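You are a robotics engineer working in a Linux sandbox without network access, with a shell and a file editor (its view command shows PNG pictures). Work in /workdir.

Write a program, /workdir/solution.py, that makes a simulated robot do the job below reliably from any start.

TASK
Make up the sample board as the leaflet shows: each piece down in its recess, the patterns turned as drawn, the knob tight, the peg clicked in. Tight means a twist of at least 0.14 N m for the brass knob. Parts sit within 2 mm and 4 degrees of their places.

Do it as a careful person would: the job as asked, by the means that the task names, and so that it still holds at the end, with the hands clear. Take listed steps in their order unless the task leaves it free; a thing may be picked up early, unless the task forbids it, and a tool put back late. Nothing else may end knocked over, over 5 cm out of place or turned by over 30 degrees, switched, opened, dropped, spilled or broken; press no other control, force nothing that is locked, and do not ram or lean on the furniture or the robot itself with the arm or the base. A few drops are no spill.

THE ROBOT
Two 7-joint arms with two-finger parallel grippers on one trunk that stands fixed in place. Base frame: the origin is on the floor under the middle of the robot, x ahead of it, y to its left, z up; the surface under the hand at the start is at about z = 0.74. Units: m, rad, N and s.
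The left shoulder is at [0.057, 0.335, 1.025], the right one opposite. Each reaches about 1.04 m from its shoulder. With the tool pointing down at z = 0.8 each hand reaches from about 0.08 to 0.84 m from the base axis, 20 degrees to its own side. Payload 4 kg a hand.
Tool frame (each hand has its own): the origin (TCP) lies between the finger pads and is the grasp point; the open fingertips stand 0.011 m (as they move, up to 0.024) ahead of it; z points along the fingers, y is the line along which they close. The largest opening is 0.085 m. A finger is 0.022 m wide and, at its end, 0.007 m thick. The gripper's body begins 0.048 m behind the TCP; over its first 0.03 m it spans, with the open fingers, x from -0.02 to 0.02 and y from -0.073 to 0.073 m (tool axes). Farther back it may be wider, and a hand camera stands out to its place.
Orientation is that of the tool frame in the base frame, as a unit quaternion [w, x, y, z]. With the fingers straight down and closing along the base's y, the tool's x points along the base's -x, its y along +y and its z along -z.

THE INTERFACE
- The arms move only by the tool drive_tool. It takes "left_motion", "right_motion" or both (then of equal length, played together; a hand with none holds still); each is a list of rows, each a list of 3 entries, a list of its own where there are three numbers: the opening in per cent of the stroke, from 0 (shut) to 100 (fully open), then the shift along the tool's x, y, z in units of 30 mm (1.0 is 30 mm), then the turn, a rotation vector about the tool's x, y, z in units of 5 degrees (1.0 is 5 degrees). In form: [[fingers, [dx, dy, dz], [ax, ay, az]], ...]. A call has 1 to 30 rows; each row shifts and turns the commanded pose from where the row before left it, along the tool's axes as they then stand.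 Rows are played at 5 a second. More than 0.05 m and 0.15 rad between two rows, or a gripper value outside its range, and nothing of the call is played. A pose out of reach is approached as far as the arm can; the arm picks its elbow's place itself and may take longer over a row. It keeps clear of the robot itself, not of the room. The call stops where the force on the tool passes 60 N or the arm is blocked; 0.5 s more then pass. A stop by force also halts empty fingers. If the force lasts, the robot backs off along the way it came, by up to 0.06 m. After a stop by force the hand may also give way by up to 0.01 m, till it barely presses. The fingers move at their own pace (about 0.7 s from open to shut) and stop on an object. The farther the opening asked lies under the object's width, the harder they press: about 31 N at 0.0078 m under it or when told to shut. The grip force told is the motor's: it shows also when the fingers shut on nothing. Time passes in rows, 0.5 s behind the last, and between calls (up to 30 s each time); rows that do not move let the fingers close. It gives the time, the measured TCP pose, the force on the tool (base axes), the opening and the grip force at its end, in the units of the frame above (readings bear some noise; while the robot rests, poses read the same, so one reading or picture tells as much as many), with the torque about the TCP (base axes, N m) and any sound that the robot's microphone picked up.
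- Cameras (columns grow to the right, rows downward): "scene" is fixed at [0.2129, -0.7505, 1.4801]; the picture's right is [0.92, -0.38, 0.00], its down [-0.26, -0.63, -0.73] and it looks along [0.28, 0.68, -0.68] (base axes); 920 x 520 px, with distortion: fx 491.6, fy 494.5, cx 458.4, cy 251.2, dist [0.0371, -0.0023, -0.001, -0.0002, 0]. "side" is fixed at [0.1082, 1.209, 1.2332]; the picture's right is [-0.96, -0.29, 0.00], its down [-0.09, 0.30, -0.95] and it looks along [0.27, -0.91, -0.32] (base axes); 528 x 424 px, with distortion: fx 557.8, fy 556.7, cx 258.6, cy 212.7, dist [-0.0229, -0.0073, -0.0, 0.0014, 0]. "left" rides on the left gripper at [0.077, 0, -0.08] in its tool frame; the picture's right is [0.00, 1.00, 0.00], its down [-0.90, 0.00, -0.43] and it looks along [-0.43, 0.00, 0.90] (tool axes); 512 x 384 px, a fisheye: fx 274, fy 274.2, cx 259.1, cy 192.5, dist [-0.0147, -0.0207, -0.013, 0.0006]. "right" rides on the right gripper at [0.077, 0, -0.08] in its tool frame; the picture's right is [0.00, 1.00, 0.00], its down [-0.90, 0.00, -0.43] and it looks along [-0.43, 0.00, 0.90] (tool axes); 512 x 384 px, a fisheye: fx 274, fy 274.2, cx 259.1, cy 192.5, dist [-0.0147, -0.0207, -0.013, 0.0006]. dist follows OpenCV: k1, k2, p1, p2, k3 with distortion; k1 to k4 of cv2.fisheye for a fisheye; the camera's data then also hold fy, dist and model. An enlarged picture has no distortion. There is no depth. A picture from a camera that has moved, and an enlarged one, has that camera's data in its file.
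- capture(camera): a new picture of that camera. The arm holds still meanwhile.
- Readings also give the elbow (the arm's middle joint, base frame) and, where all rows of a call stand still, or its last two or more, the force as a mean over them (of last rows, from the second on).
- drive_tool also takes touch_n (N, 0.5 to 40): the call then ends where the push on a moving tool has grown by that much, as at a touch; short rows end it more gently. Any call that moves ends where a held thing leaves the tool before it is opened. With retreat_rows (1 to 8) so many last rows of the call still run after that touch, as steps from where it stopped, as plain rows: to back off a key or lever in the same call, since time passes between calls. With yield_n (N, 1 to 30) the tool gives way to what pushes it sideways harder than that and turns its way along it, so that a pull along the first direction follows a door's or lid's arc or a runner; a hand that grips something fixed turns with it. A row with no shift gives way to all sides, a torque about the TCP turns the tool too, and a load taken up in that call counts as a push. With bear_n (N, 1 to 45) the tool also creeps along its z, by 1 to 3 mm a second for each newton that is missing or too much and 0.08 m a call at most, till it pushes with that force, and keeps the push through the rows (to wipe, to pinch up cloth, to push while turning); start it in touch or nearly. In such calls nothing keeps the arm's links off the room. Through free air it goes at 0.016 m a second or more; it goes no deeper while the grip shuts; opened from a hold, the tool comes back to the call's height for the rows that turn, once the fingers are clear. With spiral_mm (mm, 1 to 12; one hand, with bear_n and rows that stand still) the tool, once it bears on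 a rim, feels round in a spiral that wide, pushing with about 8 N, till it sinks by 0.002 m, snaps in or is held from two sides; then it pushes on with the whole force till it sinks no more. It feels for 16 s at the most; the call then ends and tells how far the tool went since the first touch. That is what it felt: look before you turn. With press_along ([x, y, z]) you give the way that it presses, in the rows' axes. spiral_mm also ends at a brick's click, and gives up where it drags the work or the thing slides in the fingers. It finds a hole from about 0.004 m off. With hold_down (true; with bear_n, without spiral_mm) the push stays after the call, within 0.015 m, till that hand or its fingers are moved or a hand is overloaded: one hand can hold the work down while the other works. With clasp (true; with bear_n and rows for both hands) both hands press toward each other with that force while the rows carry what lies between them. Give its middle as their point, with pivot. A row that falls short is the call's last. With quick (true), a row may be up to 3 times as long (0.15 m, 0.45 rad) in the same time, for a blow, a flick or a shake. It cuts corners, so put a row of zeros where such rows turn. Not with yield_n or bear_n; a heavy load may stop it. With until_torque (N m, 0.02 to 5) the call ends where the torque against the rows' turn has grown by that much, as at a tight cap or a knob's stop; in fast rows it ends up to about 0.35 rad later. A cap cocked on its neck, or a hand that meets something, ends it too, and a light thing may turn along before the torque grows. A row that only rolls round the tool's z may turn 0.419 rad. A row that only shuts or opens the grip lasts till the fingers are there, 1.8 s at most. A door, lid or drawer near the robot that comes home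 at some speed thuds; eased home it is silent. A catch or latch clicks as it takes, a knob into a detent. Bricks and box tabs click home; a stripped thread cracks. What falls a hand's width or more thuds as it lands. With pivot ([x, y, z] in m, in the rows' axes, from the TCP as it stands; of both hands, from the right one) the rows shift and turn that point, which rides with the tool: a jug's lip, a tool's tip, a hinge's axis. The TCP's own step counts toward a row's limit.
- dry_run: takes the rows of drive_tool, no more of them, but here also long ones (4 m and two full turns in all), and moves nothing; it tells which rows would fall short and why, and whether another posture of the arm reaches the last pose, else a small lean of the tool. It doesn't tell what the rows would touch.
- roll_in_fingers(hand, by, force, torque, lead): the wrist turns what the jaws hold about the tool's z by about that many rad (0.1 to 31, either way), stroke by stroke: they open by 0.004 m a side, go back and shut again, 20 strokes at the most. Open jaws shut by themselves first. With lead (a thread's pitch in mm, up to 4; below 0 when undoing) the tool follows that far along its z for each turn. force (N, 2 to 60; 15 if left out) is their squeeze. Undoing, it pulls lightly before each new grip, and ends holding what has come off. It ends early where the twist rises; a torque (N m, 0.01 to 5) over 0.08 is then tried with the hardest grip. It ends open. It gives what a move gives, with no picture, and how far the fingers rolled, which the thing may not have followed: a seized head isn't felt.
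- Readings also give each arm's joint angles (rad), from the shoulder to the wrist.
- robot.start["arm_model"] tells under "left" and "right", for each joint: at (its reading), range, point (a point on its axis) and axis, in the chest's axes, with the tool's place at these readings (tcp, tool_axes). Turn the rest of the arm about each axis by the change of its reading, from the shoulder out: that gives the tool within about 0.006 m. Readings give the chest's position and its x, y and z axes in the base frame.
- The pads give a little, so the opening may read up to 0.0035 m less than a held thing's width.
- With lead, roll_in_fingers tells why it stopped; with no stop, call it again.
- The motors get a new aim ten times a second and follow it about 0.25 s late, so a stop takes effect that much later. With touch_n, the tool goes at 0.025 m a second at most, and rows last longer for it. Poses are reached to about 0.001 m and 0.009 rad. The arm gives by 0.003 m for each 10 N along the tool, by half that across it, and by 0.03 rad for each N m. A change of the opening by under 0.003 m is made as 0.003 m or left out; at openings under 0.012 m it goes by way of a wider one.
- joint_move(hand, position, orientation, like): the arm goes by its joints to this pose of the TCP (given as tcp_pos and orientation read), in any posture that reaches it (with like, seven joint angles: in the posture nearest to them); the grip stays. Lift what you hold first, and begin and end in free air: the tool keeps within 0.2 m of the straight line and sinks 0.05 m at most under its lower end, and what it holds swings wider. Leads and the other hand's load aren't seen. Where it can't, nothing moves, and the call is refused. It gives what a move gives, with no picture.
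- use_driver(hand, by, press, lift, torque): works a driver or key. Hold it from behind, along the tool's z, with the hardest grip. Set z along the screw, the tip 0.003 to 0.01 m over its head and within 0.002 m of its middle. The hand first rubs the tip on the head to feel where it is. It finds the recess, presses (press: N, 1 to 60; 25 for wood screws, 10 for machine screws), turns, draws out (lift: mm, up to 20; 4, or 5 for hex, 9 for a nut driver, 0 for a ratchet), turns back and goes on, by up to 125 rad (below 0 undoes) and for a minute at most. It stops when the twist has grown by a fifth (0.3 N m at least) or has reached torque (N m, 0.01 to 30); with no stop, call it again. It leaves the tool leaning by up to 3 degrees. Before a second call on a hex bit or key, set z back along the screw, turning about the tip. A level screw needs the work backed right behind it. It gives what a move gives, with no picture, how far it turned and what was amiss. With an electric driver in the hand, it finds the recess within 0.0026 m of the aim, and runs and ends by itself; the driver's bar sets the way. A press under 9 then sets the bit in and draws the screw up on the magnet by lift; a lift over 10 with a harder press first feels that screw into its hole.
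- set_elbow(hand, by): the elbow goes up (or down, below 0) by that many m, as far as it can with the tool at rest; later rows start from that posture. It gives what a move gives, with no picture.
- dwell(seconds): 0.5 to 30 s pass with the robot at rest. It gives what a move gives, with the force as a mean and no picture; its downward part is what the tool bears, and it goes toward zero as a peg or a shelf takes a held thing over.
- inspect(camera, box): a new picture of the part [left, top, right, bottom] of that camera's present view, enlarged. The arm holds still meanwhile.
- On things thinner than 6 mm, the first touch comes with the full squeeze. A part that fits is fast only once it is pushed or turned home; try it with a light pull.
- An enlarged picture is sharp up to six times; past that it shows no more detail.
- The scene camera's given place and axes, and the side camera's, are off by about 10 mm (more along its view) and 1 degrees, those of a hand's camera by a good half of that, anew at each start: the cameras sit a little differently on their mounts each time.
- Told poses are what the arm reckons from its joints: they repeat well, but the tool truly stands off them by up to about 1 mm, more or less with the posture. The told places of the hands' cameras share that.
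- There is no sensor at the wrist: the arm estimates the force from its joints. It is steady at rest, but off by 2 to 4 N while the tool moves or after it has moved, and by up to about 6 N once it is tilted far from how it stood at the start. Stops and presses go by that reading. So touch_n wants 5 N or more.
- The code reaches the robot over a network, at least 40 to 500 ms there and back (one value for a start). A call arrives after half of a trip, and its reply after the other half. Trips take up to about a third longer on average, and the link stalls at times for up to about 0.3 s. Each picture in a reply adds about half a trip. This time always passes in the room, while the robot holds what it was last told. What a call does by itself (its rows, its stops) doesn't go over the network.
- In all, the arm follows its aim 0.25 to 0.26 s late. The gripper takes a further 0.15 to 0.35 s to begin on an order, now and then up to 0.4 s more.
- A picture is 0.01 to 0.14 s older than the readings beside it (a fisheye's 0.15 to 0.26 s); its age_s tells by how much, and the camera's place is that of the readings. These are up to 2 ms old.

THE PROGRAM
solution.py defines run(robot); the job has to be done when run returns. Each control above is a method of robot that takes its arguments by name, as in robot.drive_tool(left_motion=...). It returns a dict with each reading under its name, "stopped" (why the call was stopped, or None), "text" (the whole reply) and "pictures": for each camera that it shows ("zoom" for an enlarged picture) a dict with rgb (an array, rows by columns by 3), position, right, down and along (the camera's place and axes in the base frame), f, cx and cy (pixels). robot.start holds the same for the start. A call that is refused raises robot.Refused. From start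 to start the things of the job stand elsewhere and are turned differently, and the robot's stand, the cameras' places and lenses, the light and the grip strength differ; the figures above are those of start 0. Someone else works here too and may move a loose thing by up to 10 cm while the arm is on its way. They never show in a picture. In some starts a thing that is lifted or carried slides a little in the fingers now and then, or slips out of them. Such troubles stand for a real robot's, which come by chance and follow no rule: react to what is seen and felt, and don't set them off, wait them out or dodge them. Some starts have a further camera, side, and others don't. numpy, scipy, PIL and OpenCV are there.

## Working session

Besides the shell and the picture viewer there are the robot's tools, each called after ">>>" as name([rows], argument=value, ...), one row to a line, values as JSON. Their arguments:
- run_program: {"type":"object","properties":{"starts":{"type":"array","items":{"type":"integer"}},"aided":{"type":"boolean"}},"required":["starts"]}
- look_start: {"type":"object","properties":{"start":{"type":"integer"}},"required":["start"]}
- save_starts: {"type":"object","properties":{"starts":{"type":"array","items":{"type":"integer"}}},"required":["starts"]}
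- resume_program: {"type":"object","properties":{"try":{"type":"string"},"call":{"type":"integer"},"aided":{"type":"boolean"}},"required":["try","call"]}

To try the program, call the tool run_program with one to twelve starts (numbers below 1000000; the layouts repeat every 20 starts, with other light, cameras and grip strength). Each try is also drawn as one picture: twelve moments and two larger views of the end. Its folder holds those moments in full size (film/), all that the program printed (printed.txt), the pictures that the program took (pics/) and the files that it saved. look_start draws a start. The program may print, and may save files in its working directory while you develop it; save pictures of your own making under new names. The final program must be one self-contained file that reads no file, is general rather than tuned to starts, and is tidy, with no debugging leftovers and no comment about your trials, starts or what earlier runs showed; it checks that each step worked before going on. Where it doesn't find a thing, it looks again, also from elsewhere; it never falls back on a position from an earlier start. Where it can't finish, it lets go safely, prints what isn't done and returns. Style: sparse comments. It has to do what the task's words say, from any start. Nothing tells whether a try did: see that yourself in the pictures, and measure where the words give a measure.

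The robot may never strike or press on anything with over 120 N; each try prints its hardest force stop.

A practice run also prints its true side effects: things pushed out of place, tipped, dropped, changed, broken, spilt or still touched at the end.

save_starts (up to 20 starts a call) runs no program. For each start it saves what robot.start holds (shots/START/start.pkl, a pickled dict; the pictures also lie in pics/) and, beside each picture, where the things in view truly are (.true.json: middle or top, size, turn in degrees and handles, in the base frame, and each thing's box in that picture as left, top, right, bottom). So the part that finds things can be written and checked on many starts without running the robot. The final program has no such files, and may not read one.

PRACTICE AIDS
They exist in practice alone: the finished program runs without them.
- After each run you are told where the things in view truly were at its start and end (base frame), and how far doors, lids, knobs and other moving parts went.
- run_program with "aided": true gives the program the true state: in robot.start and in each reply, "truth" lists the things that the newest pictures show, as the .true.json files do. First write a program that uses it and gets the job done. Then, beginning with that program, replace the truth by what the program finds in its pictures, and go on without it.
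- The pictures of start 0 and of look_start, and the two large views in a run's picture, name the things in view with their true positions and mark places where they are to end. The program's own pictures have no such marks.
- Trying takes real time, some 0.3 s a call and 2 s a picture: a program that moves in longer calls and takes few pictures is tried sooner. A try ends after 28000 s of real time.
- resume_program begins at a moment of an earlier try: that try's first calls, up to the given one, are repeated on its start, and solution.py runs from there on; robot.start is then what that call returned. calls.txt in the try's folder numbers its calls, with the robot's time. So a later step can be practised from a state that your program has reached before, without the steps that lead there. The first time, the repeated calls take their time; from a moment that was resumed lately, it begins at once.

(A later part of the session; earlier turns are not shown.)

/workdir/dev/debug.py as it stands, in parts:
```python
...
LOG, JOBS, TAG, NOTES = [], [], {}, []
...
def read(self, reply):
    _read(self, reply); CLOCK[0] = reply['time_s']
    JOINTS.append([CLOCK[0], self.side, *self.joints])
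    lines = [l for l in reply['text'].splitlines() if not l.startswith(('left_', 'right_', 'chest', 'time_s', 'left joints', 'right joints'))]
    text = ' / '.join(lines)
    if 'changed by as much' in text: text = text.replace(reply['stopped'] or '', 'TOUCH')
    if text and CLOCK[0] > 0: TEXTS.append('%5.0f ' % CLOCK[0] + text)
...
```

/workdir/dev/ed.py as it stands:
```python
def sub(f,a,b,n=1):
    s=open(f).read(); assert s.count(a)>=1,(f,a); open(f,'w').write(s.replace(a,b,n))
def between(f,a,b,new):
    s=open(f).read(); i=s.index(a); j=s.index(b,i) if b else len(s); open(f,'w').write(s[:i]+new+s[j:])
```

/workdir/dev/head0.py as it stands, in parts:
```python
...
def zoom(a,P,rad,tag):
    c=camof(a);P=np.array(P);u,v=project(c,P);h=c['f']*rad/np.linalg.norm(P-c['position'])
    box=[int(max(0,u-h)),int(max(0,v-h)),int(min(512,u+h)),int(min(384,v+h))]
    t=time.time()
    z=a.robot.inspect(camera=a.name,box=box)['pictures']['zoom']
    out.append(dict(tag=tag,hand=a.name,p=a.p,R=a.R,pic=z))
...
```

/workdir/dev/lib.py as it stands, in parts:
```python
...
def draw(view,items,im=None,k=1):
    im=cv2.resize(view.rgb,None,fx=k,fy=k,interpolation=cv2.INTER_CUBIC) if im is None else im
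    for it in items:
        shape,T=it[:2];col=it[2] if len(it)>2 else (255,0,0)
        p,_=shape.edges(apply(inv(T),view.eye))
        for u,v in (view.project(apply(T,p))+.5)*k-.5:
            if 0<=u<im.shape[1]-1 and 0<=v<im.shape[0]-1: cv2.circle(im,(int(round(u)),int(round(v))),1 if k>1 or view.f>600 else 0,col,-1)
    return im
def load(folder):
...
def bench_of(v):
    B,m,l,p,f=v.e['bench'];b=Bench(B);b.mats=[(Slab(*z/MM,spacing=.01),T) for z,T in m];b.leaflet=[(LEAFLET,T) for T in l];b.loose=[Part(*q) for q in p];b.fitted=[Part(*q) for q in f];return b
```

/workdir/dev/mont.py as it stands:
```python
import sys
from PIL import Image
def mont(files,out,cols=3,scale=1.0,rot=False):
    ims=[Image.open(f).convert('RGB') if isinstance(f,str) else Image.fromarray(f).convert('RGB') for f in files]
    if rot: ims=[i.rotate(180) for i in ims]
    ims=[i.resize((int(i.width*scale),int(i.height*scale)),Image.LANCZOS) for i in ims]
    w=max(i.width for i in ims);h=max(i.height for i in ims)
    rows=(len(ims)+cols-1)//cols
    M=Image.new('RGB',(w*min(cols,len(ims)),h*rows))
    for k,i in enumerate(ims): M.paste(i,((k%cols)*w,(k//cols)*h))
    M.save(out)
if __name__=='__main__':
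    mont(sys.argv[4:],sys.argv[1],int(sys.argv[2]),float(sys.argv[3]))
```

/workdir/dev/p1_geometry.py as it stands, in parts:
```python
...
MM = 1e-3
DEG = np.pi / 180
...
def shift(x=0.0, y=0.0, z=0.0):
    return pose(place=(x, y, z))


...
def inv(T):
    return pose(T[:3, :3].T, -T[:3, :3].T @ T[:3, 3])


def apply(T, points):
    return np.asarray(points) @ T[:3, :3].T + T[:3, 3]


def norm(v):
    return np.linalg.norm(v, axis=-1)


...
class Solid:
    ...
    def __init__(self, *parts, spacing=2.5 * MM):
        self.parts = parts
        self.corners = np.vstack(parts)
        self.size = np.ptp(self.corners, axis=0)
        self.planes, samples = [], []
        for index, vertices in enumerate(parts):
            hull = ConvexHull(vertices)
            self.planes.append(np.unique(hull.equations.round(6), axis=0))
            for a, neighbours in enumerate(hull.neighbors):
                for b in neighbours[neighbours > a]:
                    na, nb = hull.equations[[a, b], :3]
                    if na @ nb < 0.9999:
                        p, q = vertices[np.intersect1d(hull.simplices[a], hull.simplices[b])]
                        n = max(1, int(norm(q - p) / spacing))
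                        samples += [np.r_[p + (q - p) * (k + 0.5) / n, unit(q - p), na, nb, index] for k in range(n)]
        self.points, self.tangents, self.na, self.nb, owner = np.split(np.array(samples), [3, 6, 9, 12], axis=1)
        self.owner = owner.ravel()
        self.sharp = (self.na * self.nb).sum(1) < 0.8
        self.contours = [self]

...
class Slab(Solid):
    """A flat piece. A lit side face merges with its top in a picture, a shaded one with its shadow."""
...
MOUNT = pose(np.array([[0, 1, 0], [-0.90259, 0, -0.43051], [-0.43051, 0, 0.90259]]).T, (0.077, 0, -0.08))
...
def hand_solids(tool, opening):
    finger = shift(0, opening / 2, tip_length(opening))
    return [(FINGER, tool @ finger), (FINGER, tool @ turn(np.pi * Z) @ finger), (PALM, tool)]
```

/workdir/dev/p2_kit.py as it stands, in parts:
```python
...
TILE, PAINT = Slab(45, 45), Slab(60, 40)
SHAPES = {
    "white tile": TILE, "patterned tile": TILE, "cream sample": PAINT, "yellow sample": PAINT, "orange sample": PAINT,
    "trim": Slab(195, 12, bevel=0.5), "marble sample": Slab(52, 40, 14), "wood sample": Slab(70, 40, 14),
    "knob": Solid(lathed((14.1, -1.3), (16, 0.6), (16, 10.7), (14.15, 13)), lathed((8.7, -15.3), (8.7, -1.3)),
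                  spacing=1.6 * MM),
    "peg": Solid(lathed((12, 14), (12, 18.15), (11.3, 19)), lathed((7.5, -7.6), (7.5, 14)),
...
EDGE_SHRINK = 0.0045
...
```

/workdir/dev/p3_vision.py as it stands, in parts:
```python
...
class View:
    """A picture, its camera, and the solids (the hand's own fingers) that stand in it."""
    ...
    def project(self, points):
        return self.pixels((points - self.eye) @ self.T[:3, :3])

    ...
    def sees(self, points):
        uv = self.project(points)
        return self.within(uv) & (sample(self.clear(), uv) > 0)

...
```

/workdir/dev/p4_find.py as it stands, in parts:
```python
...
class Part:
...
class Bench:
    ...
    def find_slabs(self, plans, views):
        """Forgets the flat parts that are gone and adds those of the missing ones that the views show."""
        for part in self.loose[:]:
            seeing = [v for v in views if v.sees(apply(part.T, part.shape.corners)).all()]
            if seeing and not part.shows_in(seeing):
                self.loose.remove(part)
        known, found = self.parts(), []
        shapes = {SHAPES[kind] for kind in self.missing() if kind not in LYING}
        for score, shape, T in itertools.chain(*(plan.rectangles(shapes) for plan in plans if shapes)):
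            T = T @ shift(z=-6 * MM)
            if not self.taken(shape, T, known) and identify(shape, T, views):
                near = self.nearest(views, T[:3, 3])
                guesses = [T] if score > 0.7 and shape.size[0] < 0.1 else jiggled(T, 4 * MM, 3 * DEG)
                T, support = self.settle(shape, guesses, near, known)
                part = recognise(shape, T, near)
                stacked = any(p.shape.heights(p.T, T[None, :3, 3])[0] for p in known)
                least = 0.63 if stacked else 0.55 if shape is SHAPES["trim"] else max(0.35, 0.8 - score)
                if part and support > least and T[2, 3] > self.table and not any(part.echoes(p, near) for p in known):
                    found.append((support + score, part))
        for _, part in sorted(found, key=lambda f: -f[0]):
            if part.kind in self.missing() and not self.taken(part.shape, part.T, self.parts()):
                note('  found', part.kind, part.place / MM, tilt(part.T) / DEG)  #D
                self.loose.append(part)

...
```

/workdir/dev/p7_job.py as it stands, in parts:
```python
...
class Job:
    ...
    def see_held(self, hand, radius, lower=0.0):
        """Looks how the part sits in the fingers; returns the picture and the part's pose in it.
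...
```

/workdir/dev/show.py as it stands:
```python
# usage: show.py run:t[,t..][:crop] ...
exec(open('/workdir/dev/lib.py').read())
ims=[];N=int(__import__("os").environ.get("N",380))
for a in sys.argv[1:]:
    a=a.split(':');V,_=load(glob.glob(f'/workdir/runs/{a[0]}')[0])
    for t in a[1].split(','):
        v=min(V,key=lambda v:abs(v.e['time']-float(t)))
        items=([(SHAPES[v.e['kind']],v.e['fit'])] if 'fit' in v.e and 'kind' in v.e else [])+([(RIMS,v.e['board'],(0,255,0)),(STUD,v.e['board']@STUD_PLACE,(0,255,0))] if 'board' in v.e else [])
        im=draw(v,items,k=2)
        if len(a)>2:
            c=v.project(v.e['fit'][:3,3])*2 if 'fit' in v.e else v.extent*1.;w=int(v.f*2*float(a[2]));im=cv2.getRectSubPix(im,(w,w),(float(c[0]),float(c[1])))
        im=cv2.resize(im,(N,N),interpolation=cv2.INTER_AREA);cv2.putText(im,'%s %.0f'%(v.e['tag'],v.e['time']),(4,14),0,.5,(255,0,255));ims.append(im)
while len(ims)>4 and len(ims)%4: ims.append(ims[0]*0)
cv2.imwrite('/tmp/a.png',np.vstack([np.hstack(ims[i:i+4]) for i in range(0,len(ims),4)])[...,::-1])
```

View /tmp/a.png

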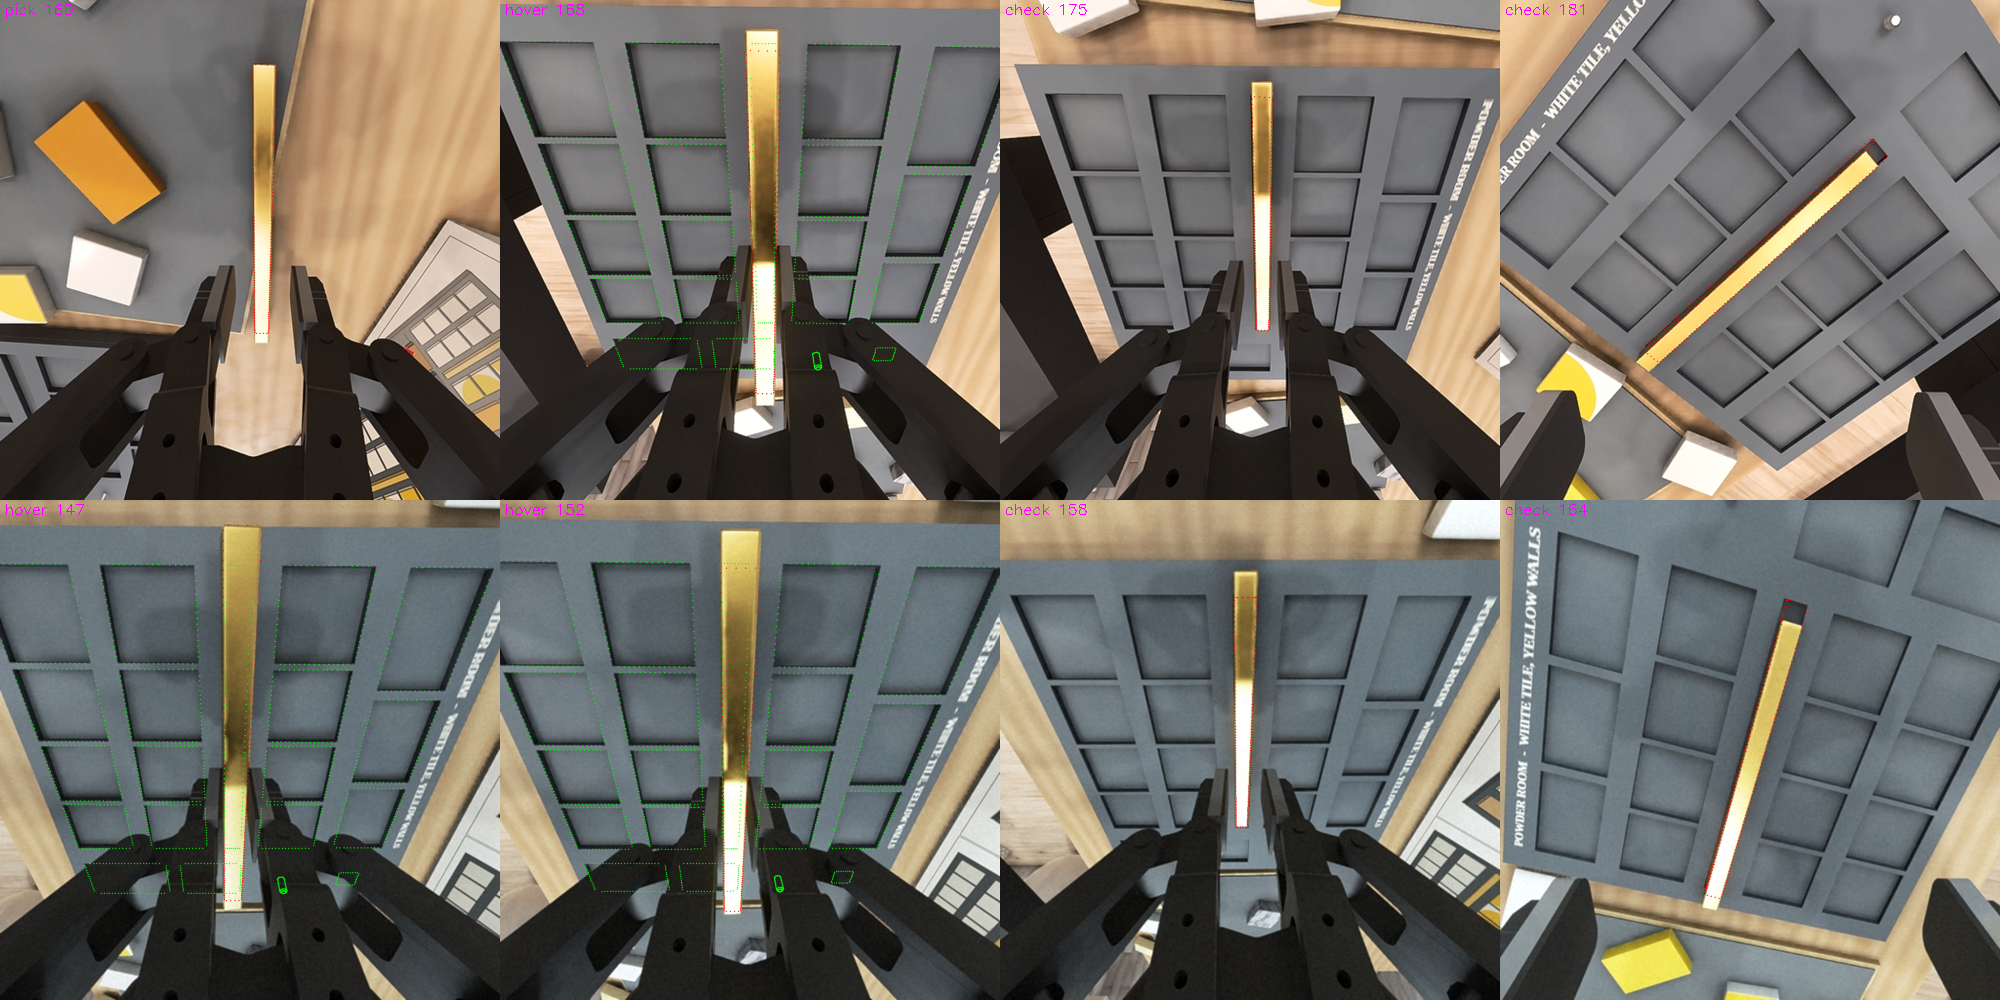

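```bash
cd /workdir/dev && export OMP_NUM_THREADS=1 OPENBLAS_NUM_THREADS=1 && mkdir -p old/v24 && cp p*_*.py old/v24/ && cat > t62.py <<'E'
# collect all trim views
exec(open('lib.py').read())
out=[]
for d in sorted(glob.glob('../runs/01[2-9]_*')+glob.glob('../runs/02[014]_*')):
    try: LOG,_=pickle.load(open(d+'/log.pkl','rb'))
    except Exception: continue
    fs=sorted(glob.glob(d+'/pics/*zoom.png'),key=lambda f:int(f.split('/')[-1].split('_')[0]))
    for e,f in zip(LOG,fs):
        if e.get('kind')=='trim' and e['tag'] in('pick','hover','check'): out.append((d[8:],e,f))
pickle.dump(out,open('/tmp/trims.pkl','wb'))
import collections;print(collections.Counter(e['tag'] for _,e,_ in out),len({d for d,_,_ in out}))
E
python3 t62.py
cat >> lib.py <<'E'
def view_of(e,f):
    N={k.split()[0]:k for k in SHAPES};n=lambda k:N[k.split()[0]]
    if e.get('bench'): e['bench']=(*e['bench'][:3],*[[(n(k),T) for k,T in l] for l in e['bench'][3:]])
    c=json.load(open(f[:-3]+'json'));c['rgb']=cv2.imread(f)[...,::-1].copy()
    v=View(c,e.get('gain',1.));v.tool=e['tool'];v.T=v.tool@MOUNT@e['correction'];v.blockers=hand_solids(v.tool,e['opening']);v.e=e;v.file=f
    return v
E
python3 - <<'E'
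from ed import *
sub('p1_geometry.py', "n = max(1, int(norm(q - p) / spacing))", "n = max(1, int(norm((q - p) / spacing)))")
E
cat > t63.py <<'E'
exec(open('lib.py').read())
class H: pass
OLD=Slab(195,12,bevel=.5);NEW=Slab(195,12,bevel=.5,spacing=(6*MM,.5*MM,2.4*MM))
for d,e,f in pickle.load(open('/tmp/trims.pkl','rb')):
    if e['tag']!='hover': continue
    v=view_of(e,f);row=[]
    for sh in (OLD,NEW):
        SHAPES['trim']=sh
        j=H();j.bench=bench_of(v)
        h=H();h.part=Part('trim',e['T']);h.at=v.tool;g=h.grasp=inv(v.tool)@e['T'];h.look=lambda *a:v
        N=[];note=lambda *a:N.append(a)
        Job.see_held(j,h,.085)
        row.append(np.array([N[0][1],N[0][2][0],N[0][2][2],N[0][3][1]]))
    print(d,round(e['time']),*row, 'pitch0 %.1f'%(np.arcsin(g[2,0]*np.sign(g[0,0]))/DEG))
E
python3 t63.py
```

```text
Counter({'check': 72, 'hover': 60, 'pick': 58}) 52
012_start23 142 [ 0.95 -0.4  -4.64 -1.13] [ 0.95 -0.34 -4.85 -1.4 ] pitch0 -0.0
012_start23 181 [ 0.93 -0.13  0.34  2.53] [ 0.93 -0.04  1.01  2.92] pitch0 -0.1
012_start28 123 [ 0.94 -0.01 -2.27  0.55] [ 0.94 -0.01 -2.03  0.79] pitch0 0.1
012_start31 128 [ 0.89 -0.61 -2.02  0.32] [ 0.91 -0.5  -1.97  0.21] pitch0 0.2
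012_start33 139 [ 0.9   1.07 -4.24 -2.79] [ 0.92  1.08 -4.33 -2.88] pitch0 -0.1
012_start36 143 [ 0.95  1.01 -0.6   0.23] [ 0.95  0.98 -0.57  0.39] pitch0 -0.0
012_start36 538 [ 0.94  0.31 -0.58  2.45] [ 0.91  0.32 -0.75  2.35] pitch0 -0.1
012_start39 144 [ 0.88  1.36 -1.02  0.03] [ 0.91  1.4  -0.87  0.02] pitch0 -0.3
013_start23 129 [ 0.93 -0.12 -0.8   1.51] [ 0.94 -0.14 -1.49  1.  ] pitch0 -0.1
013_start28 115 [ 0.94 -0.08 -1.15  0.31] [ 0.93 -0.07 -1.16  0.31] pitch0 -0.2
013_start31 120 [ 0.88 -1.52 -1.55  0.58] [ 0.9  -1.51 -1.59  0.56] pitch0 -0.3
013_start33 131 [ 0.92  0.13  0.1  -0.51] [ 0.94  0.12  0.52 -0.05] pitch0 0.0
013_start36 135 [ 0.92  0.57 -0.67  0.97] [ 0.89  0.66 -0.6   0.77] pitch0 0.0
013_start39 136 [ 0.89  0.44 -0.91  0.06] [ 0.93  0.44 -0.93  0.04] pitch0 -0.1
013_start39 142 [ 0.88 -0.05 -0.38  0.02] [ 0.92 -0.06 -0.46  0.01] pitch0 -0.1
016_start33 141 [ 0.93  1.05 -0.61 -0.3 ] [ 0.94  1.05 -0.23  0.06] pitch0 0.0
016_start41 129 [ 0.94  0.42 -1.97  0.19] [ 0.92  0.45 -2.35 -0.23] pitch0 0.2
016_start45 149 [ 0.88  0.99 -1.94  0.04] [ 0.9   1.1  -1.44  0.03] pitch0 0.1
016_start49 139 [ 0.89  1.07 -0.15 -0.02] [ 0.92  0.99 -1.74 -0.91] pitch0 0.1
016_start50 132 [ 0.92  0.92  0.19 -0.19] [ 0.87  0.94  0.19 -0.23] pitch0 -0.1
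016_start52 130 [0.86 1.99 7.88 0.1 ] [0.89 2.5  7.74 0.05] pitch0 -0.0
016_start54 150 [ 0.89  0.14 -1.17  0.35] [ 0.92  0.15 -1.37  0.45] pitch0 -0.2
016_start55 136 [ 0.86  0.49 -0.18 -0.42] [ 0.87  0.48 -0.19 -0.41] pitch0 -0.1
016_start57 137 [ 0.93  0.35 -1.03  0.57] [ 0.94  0.36 -0.97  0.66] pitch0 -0.1
018_start18 150 [ 0.88  0.6  -0.51  0.15] [ 0.9   0.28 -1.03  0.57] pitch0 0.1
018_start2 129 [ 0.88  1.25  0.07 -0.13] [0.7  1.29 1.39 0.94] pitch0 -0.2
018_start46 153 [ 0.93 -0.67 -2.55 -0.21] [ 0.94 -0.63 -0.49  1.66] pitch0 -0.0
018_start50 124 [ 0.91  0.63  0.06 -0.23] [ 0.89  0.67  0.09 -0.26] pitch0 0.3
018_start7 133 [ 0.89  0.   -2.42  0.06] [0.94 0.2  1.23 2.81] pitch0 0.1
018_start90 147 [ 0.91  0.35  0.03 -0.16] [ 0.93  0.35  0.03 -0.16] pitch0 -0.1
020_start120 141 [0.94 0.33 2.63 3.04] [0.93 0.24 1.35 1.62] pitch0 0.1
020_start121 140 [0.93 1.27 3.1  3.07] [0.94 1.25 2.78 2.64] pitch0 0.0
020_start122 131 [ 0.91  0.81 -1.48  0.13] [ 0.94  0.81 -1.13  0.45] pitch0 -0.0
020_start123 216 [ 0.9   0.16 -0.58 -0.17] [ 0.92  0.03 -0.83  0.02] pitch0 0.1
020_start124 118 [ 0.96 -0.2   0.4   1.6 ] [ 0.96 -0.16  0.65  1.57] pitch0 0.1
020_start125 125 [ 0.85  0.26 -1.52  0.08] [ 0.87  0.22 -1.95  0.03] pitch0 0.1
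020_start126 123 [ 0.92  0.69 -5.37 -1.95] [ 0.94  0.69 -4.45 -1.15] pitch0 0.2
020_start126 126 [0.83 0.47 5.42 2.49] [0.88 0.37 4.07 1.88] pitch0 2.1
020_start126 145 [ 0.95  0.41 -0.49  2.33] [ 0.94  0.42 -0.45  2.42] pitch0 0.2
020_start127 131 [ 0.87 -0.16 -0.96  0.41] [ 0.91 -0.14 -0.93  0.38] pitch0 0.0
020_start128 152 [ 0.89  1.06 -0.39 -0.68] [ 0.91  0.7  -1.45 -0.12] pitch0 0.0
020_start129 162 [ 0.91 -0.3  -1.    1.22] [ 0.92 -0.2  -0.75  1.02] pitch0 -0.1
020_start130 139 [ 0.94  0.4   0.16 -0.67] [ 0.95 -0.07 -1.1   0.27] pitch0 -0.2
020_start50 124 [ 0.92  1.31 -0.13 -0.44] [ 0.88  1.46  0.07 -0.62] pitch0 -0.0
021_start123 205 [ 0.87 -0.28 -1.07  0.47] [ 0.9  -0.09 -0.72  0.18] pitch0 -0.2
021_start125 135 [ 0.85  0.21 -0.21  0.13] [ 0.89  0.15 -0.82  0.05] pitch0 0.1
021_start46 169 [ 0.91 -0.36 -1.81  1.14] [ 0.94 -0.31 -1.7   1.03] pitch0 -0.0
021_start50 162 [ 0.94  1.15 -0.79  1.09] [ 0.91  0.05 -0.39  1.53] pitch0 0.1
024_start131 146 [ 0.9  -1.92 -0.41  0.96] [ 0.89 -1.9  -0.43  0.94] pitch0 0.0
024_start132 143 [0.95 0.81 0.25 1.94] [0.96 0.78 0.28 2.15] pitch0 -0.1
024_start133 150 [ 0.94 -0.16 -1.25 -0.19] [ 0.94 -0.11 -1.19 -0.26] pitch0 -0.0
024_start134 159 [ 0.91 -0.21 -0.95  1.72] [ 0.93 -0.19 -0.9   1.72] pitch0 0.3
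024_start134 164 [0.92 0.33 1.36 1.17] [0.93 0.26 0.96 1.12] pitch0 -1.4
024_start135 149 [0.88 0.19 0.79 1.09] [0.69 0.26 0.83 0.86] pitch0 0.2
024_start136 150 [ 0.94 -0.09  0.76  2.19] [ 0.95 -0.04  1.    2.23] pitch0 0.1
024_start137 153 [ 0.92 -0.22 -1.04  0.32] [ 0.93 -0.23 -1.16  0.39] pitch0 -0.1
024_start138 168 [ 0.9  -5.91  1.86 -0.7 ] [ 0.68  0.27  2.5  -0.69] pitch0 -0.0
024_start139 147 [0.91 1.05 0.96 2.87] [0.69 1.08 0.94 2.76] pitch0 -0.2
024_start139 152 [ 0.88 -8.62  0.43  2.49] [ 0.7   2.21 -0.16  2.15] pitch0 -3.0
024_start139 189 [ 0.91 -4.67  0.72  2.82] [ 0.69 -0.47  0.79  2.84] pitch0 -0.0
```

```bash
cd /workdir/dev && export OMP_NUM_THREADS=1 OPENBLAS_NUM_THREADS=1 && python3 - <<'E'
from ed import *
sub('p2_kit.py', '''"trim": Slab(195, 12, bevel=0.5), "marble''', '''"trim": TRIM, "marble''')
sub('p2_kit.py', '''SHAPES = {''', '''# The trim's short ends count as much in a fit as its sides: they alone fix its place lengthwise.
TRIM = Slab(195, 12, bevel=0.5, spacing=(6 * MM, 0.5 * MM, 2.4 * MM))
SHAPES = {''')
sub('p4_find.py', 'shape is SHAPES["trim"]', 'shape is TRIM')
E
cat > t64.py <<'E'
exec(open('lib.py').read())
class H: pass
want=[('024_start131',146),('024_start138',168),('024_start139',147),('024_start139',152),('024_start135',149),('018_start2',129),('024_start132',143),('020_start121',140)]
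cols=[]
for d,e,f in pickle.load(open('/tmp/trims.pkl','rb')):
    if e['tag']!='hover' or (d,round(e['time'])) not in want: continue
    v=view_of(e,f)
    j=H();j.bench=bench_of(v)
    h=H();h.part=Part('trim',e['T']);h.at=v.tool;g=h.grasp=inv(v.tool)@e['T'];h.look=lambda *a:v
    _,T=Job.see_held(j,h,.085)
    sight=v.eye-T[:3,3];T=shift(*-sight*EDGE_SHRINK)@T
    im=draw(v,[(TRIM,e['T'],(0,0,255)),(TRIM,T)],k=3);col=[]
    ends=sorted([v.project(apply(T,(s*.0975,0,.006)))*3 for s in(1,-1)],key=lambda p:p[1])
    for c in ends: col.append(cv2.getRectSubPix(im,(240,300),(float(c[0]),float(c[1]))))
    col=np.vstack(col);cv2.putText(col,d[-8:]+' %d'%e['time'],(3,14),0,.5,(255,0,255));cols.append(col);print(v.extent,v.f)
cv2.imwrite('/tmp/a.png',np.hstack(cols)[...,::-1])
E
python3 t64.py
```

```text
[512 512] 268.5
[512 512] 288.0
[512 512] 224.2
[512 512] 276.7
[512 512] 261.6
[512 512] 259.0
[512 512] 244.4
[512 512] 245.8
```

View /tmp/a.png

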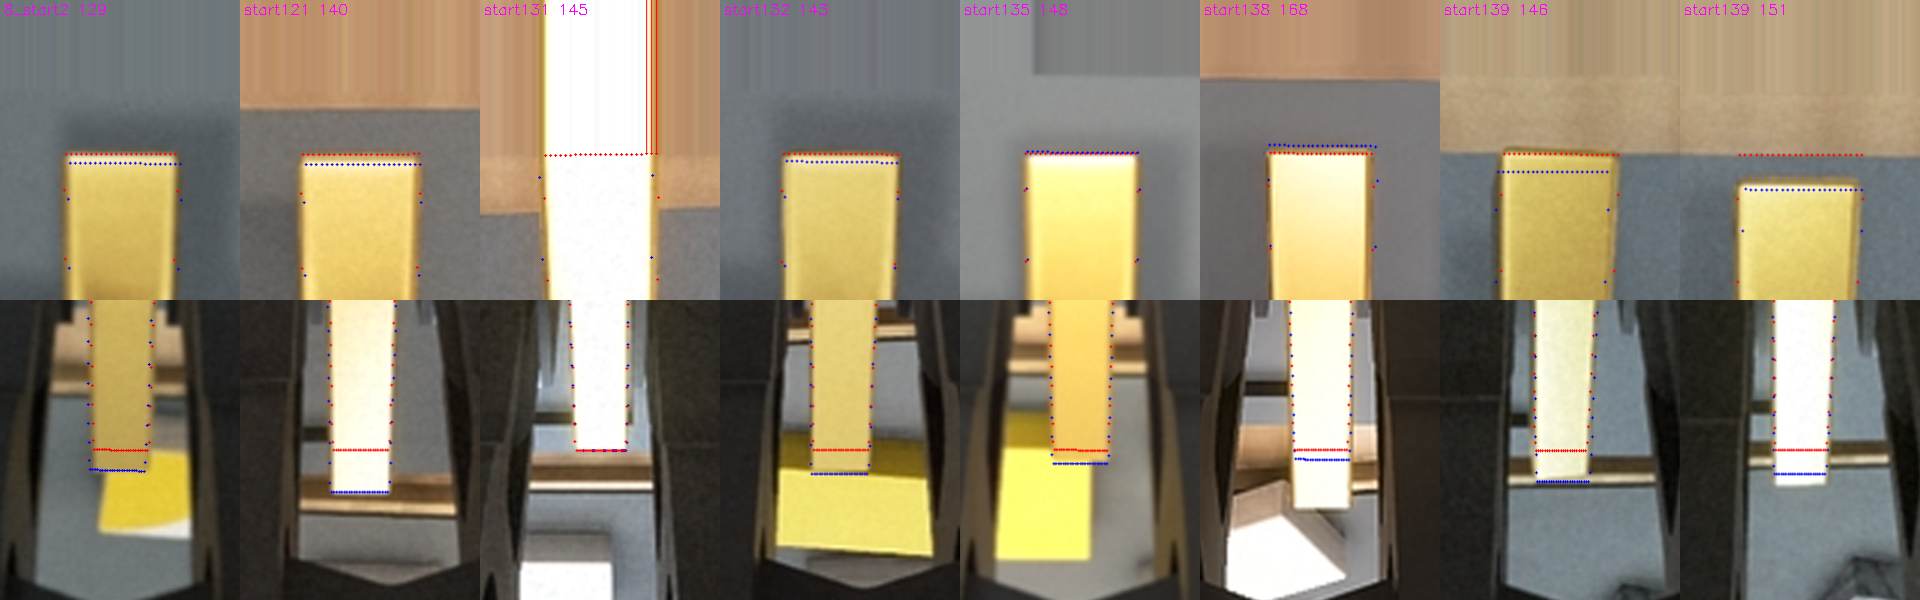

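```bash
cd /workdir/dev && export OMP_NUM_THREADS=1 OPENBLAS_NUM_THREADS=1 && cat > t65.py <<'E'
exec(open('lib.py').read())
R=[]
for d,e,f in pickle.load(open('/tmp/trims.pkl','rb')):
    if e['tag'] not in('hover','pick'): continue
    v=view_of(e,f);T=e['T']
    ends=sorted([apply(T,[(s*.0975,y*MM,.006) for y in range(-5,6)]) for s in(1,-1)],key=lambda p:v.project(p)[0,1])
    R.append((e['tag'],d,round(e['time']),[int(v.project(p)[5,1]) for p in ends],[round(v.sees(p).mean(),1) for p in ends],[int(apply(inv(v.tool),p[5])[0]/MM) for p in ends]))
for t in('hover','pick'):
    r=[x for x in R if x[0]==t]
    print(t,'far row',np.percentile([x[3][0] for x in r],(0,5,10,50,90)),'near row',np.percentile([x[3][1] for x in r],(0,50,90,100)),'seen',np.mean([x[4] for x in r],0))
    for x in r:
        if x[4][0]<.5: print(x)
E
python3 t65.py
cd ../runs; python3 - <<'E'
import glob,re,numpy as np,collections
D=collections.defaultdict(list)
for f in glob.glob('02[014]_*/notes.txt')+glob.glob('018_*/notes.txt'):
    k=None
    for l in open(f):
        m=re.search(r'(?:PICK \w+|ADOPT) (\w+)',l)
        if m:k=m.group(1)
        m=re.search(r' touch \[(.*?)\] \[',l)
        if m:t=float(m.group(1).split()[2])
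        m=re.search(r'seated (\S+) \[(.*?)\] (\S+) (\S+)',l)
        if m:D[k].append((float(m.group(1)),*map(float,m.group(2).split()),float(m.group(3)),float(m.group(4)),t))
np.set_printoptions(precision=1,suppress=True)
for k,v in D.items():
    v=np.array(v);print(k,len(v),'top',np.percentile(v[:,4],(0,50,90,97,100)),'tilt',np.percentile(v[:,5],(50,90,97,100)),'touch',np.percentile(v[:,6],(0,50,90,97,100)))
E
```

```text
hover far row [-7.   20.55 21.9  25.   54.2 ] near row [397. 418. 442. 451.] seen [0.98 0.31]
('hover', '024_start131', 146, [-7, 412], [np.float64(0.0), np.float64(1.0)], [121, -73])
pick far row [61.   66.85 67.   74.   84.3 ] near row [331.  362.  376.2 381. ] seen [1. 1.]
trim 37 top [-2.   0.5  3.5  5.   5.9] tilt [1.  2.5 4.1 8.4] touch [-2.   0.8  1.7  2.   2.3]
white 252 top [-1.7  0.2  1.   2.7  6. ] tilt [0.4 0.8 6.7 7.6] touch [-1.1  0.7  1.4  2.6  4.4]
cream 30 top [-0.4  1.1  2.   2.9  2.9] tilt [0.3 1.  3.6 4.1] touch [0.3 0.9 1.5 1.6 2. ]
yellow 33 top [0.2 1.1 2.9 3.4 3.9] tilt [0.3 3.5 4.3 4.8] touch [-0.1  0.7  1.4  4.4  4.4]
orange 32 top [-0.6  0.7  2.6  3.   3.5] tilt [0.2 3.5 3.8 3.8] touch [-0.5  0.6  1.5  1.5  1.9]
patterned 125 top [-0.7  0.3  2.1  3.2  3.9] tilt [0.4 6.2 7.  7.3] touch [-1.3  0.7  1.3  1.6  5.7]
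marble 30 top [-1.   0.5  1.4  4.2  4.2] tilt [0.5 0.9 6.7 6.7] touch [0.1 0.9 2.2 2.6 2.6]
wood 27 top [-0.6  0.5  1.2  1.9  2.7] tilt [0.2 0.4 1.5 4.1] touch [0.5 1.1 1.5 1.7 1.8]
knob 28 top [-0.2  1.   1.8  2.2  2.4] tilt [0.5 0.8 0.9 1. ] touch [5.6 6.2 7.  7.7 8. ]
peg 83 top [-2.6  0.9  1.8  2.7  3.3] tilt [0.5 2.1 2.2 3.4] touch [0.8 1.7 2.1 2.2 2.3]
```

```bash
cd /workdir/runs; python3 - <<'E'
import glob,re,numpy as np,collections
for f in sorted(glob.glob('02[014]_*/notes.txt')+glob.glob('018_*/notes.txt')):
    k=None;L=open(f).read().split('\n')
    for i,l in enumerate(L):
        m=re.search(r'(?:PICK \w+|ADOPT) (\w+)',l)
        if m:k=m.group(1)
        m=re.search(r' touch \[(.*?)\] \[',l)
        if m:t=float(m.group(1).split()[2])
        m=re.search(r'seated (\S+) \[(.*?)\] (\S+) (\S+)',l)
        if m and float(m.group(4))>2.6 and k not in('trim','peg'): print(f[:-10],k,'touch',t,l[:55],'|',L[i+1][:55] if 'PICK' not in L[i+1] else '')
E
```

```text
018_start18 yellow touch 0.5   545  seated 0.91 [ 0.4 -1.8  1. ] 2.93 3.59 True |   554  seated 0.91 [ 0.6 -0.8  0.5] 0.71 0.36 True
018_start46 patterned touch 0.5   452  seated 0.91 [-0.3  1.5  0.1] 2.65 6.18 True | 
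018_start46 patterned touch 0.7   475  seated 0.90 [0.1 1.2 0.2] 2.92 6.75 True |   482  seated 0.91 [ 0.3 -0.2  0.2] 0.29 0.18 True
018_start50 white touch 0.2   148  seated 0.88 [-0.5  2.  -0.7] 1.88 6.18 True | 
018_start50 white touch 1.5   274  seated 0.87 [-1.3 -0.3 -0.6] 1.86 5.69 True | 
018_start90 cream touch 0.3   346  seated 0.90 [ 0.6 -1.3  1. ] 2.86 3.47 True |   351  seated 0.89 [0.3 0.3 0.5] 0.77 0.76 True
018_start90 patterned touch 1.0   406  seated 0.88 [ 0.  -0.7  0.5] 3.16 6.48 True |   411  seated 0.89 [-0.2  0.3  0.2] 0.34 0.27 True
020_start120 white touch 4.4   191  seated 0.86 [-0.4  0.6  1.2] 4.28 6.91 True |   196  seated 0.72 [-0.5  1.5 -0.5] 2.35 5.88 True
020_start120 white touch 4.4   196  seated 0.72 [-0.5  1.5 -0.5] 2.35 5.88 True | 
020_start120 white touch 0.7   306  seated 0.88 [-1.5  0.   0.4] 3.36 6.38 True |   312  seated 0.90 [-1.4  1.4 -0.1] 0.01 0.15 True
020_start120 yellow touch 1.4   488  seated 0.92 [-0.1 -0.5  1.3] 3.85 4.75 True |   494  seated 0.89 [0.4 1.3 0.8] 0.96 0.22 True
020_start122 white touch 0.5   195  seated 0.89 [ 0.1  0.9 -0.3] 2.58 7.15 True | 
020_start122 patterned touch 0.8   457  seated 0.90 [ 0.5  0.9 -0. ] 2.86 6.98 True |   462  seated 0.89 [ 0.7 -0.7  0.4] 0.56 0.36 True
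020_start129 yellow touch 1.0   430  seated 0.92 [-0.7 -1.4  0.9] 3.01 3.82 True |   439  seated 0.91 [-0.2  0.6  0.8] 0.92 0.29 True
020_start129 patterned touch 0.6   525  seated 0.90 [-0.2  1.7  0.1] 3.00 7.10 True |   531  seated 0.93 [-0.3  0.7 -0.5] -0.31 0.41 True
020_start129 marble touch 2.6   576  seated 0.87 [-0.3  0.3  1.8] 4.17 6.72 True |   582  seated 0.88 [0.  0.3 1.9] 4.24 6.69 True
020_start129 marble touch 2.6   582  seated 0.88 [0.  0.3 1.9] 4.24 6.69 True |   582 TROUBLE the marble sample is not down in its plac
020_start130 patterned touch 0.6   459  seated 0.89 [-1.8  0.9 -0.9] 1.87 6.71 True | 
020_start130 patterned touch 0.4   483  seated 0.88 [-0.3  1.   0.3] 3.14 7.17 True |   488  seated 0.89 [-0.2 -0.5  0.2] 0.44 0.49 True
020_start50 white touch -0.2   152  seated 0.88 [-0.7  1.1 -0.7] 1.90 6.56 True | 
020_start50 white touch -0.1   410  seated 0.88 [-0.1 -1.1 -1. ] 1.42 6.08 True |   418 seek 0.80 [ 0.1 -0.3  0.1]
020_start50 patterned touch 0.4   509  seated 0.90 [-0.2  1.4  0.6] 3.37 6.89 True |   514  seated 0.90 [ 0.   0.7 -0.1] 0.09 0.30 True
021_start50 white touch -0.7   185  seated 0.89 [ 0.5 -1.1 -0. ] 2.77 6.74 True | 
021_start50 white touch 0.7   273  seated 0.85 [-0.  -0.4 -0.7] 2.21 6.13 True | 
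021_start50 white touch 1.3   420  seated 0.90 [-0.7  2.5  2.9] 6.01 7.62 True |   420 TROUBLE the white tile is not down in its place
021_start50 white touch 0.1   458  seated 0.89 [-0.2  0.1 -0. ] 2.10 5.33 True | 
021_start50 cream touch 0.5   508  seated 0.91 [0.1 0.5 0.5] 2.80 4.10 True | 
021_start50 orange touch 0.4   604  seated 0.91 [0.2 0.7 0.8] 2.86 3.80 True |   609  seated 0.89 [ 0.2 -0.7  0.6] 0.71 0.17 True
021_start50 patterned touch 0.5   645  seated 0.90 [-0.1  1.1  0.1] 2.78 6.75 True | 
024_start131 white touch 0.6   302  seated 0.89 [0.7 0.  1. ] 3.98 6.76 True |   307  seated 0.89 [ 1.  -1.3  0.8] 0.93 0.16 True
024_start131 orange touch 1.5   425  seated 0.97 [-0.5 -0.4  1. ] 2.94 3.52 True |   437  seated 0.93 [ 0.1 -0.2  1.3] 1.36 0.20 True
024_start131 patterned touch 0.9   456  seated 0.89 [1.  0.1 1. ] 3.67 6.73 True |   462  seated 0.90 [ 1.3 -1.2  1.2] 1.19 0.05 True
024_start131 wood touch 1.7   567  seated 0.93 [ 0.6 -0.9  0.8] 2.72 4.13 True | 
024_start133 orange touch -0.1   398  seated 0.91 [0.5 2.  0.6] 2.61 3.60 True | 
024_start133 patterned touch 0.9   459  seated 0.90 [-1.1  1.6 -0.3] 2.28 6.48 True | 
024_start134 white touch 0.6   219  seated 0.89 [ 0.4  0.9 -0.1] 3.06 7.62 True |   225  seated 0.90 [ 0.4  0.  -0.4] -0.30 0.21 True
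024_start134 white touch 1.4   336  seated 0.88 [-0.3  1.2  0.3] 3.26 7.45 True |   343  seated 0.88 [-0.1  0.1  0.3] 0.37 0.12 True
024_start134 yellow touch 4.4   435  seated 0.92 [-0.  -0.6  1.8] 3.43 3.03 True |   442  seated 0.91 [0.4 0.7 0.7] 0.76 0.13 True
024_start134 orange touch 0.9   465  seated 0.91 [0.8 1.8 0.3] 2.26 3.77 True | 
024_start134 patterned touch 1.1   485  seated 0.89 [-0.2  1.3  0.4] 3.48 7.32 True |   491  seated 0.89 [ 0.2  0.3 -0.1] 0.11 0.40 True
024_start135 patterned touch 0.5   461  seated 0.90 [0.9 0.7 0.1] 2.71 6.28 True | 
024_start136 white touch 0.3   199  seated 0.89 [ 0.6  1.6 -0.4] 2.52 6.74 True | 
024_start136 white touch 0.3   219  seated 0.89 [ 0.6  1.2 -0.2] 2.68 6.93 True | 
024_start136 orange touch 0.6   408  seated 0.96 [-0.3  0.2  1.7] 3.48 3.42 True |   417  seated 0.84 [-0.   0.6 -1.3] -0.56 1.30 True
024_start136 patterned touch 0.5   471  seated 0.89 [0.2 0.  1. ] 3.85 7.02 True |   479  seated 0.91 [-0.5  0.4 -0.2] -0.02 0.39 True
024_start137 white touch 0.7   212  seated 0.89 [0.3 1.5 0.5] 3.23 6.83 True |   218  seated 0.87 [0.4 0.5 0.4] 0.46 0.10 True
024_start137 cream touch 0.7   407  seated 0.90 [ 0.5 -1.7  1.1] 2.91 3.34 True |   413  seated 0.88 [ 0.5 -0.4  0.8] 1.05 0.40 True
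024_start138 yellow touch 0.5   397  seated 0.92 [ 0.2 -1.9  0.5] 2.91 4.32 True |   402  seated 0.91 [ 0.4 -0.4  0.6] 0.70 0.27 True
```

```bash
cd /workdir/dev && export OMP_NUM_THREADS=1 OPENBLAS_NUM_THREADS=1 && awk '$1>=170 && $1<=225' ../runs/020_start120/notes.txt | cut -c1-130; N=450 python3 show.py '020_start120:191,194,196:0.75' '024_start131:567:0.9'
```

```text
  170  touch [ 0.6 -0.2  4.4] [ 0.1  0.1 -0. ] [0.1 0.5 0.4]
  188  spiral [-1.1  2.8  0.3] [-0.4 -0.1 -1.3] [-1.3  1.3  5.5]
  191  seated 0.86 [-0.4  0.6  1.2] 4.28 6.91 True
  196  seated 0.72 [-0.5  1.5 -0.5] 2.35 5.88 True
  196 PICK left white tile [451.2 305.  755.8] lean 0 0.00
  201  refind 0.92 [-0.1 -0.1 -0.5] 0.34 0.33
  206  grip False 44.70 [-0.7  1.   0. ] [ 1.  -0.5 -0.3] 0.00
  209  held 0.91 [-0.2  0.1 -0.2] [0.  1.5 0. ]
  209  board 0.95 [-0.   1.6  0.3] [ 0.3 -1.2 -1.6]
  213  touch [-0.3 -0.5  0.8] [-0.1 -0.2 -0. ] [0.2 0.4 2.3]
  216  seated 0.91 [-0.   1.2  0.1] 0.32 0.43 True
  220 PICK right white tile [ 500.9 -326.6  756.1] lean 0 0.00
  224  refind 0.92 [ 0.3 -0.6 -0.9] 0.40 0.09
```

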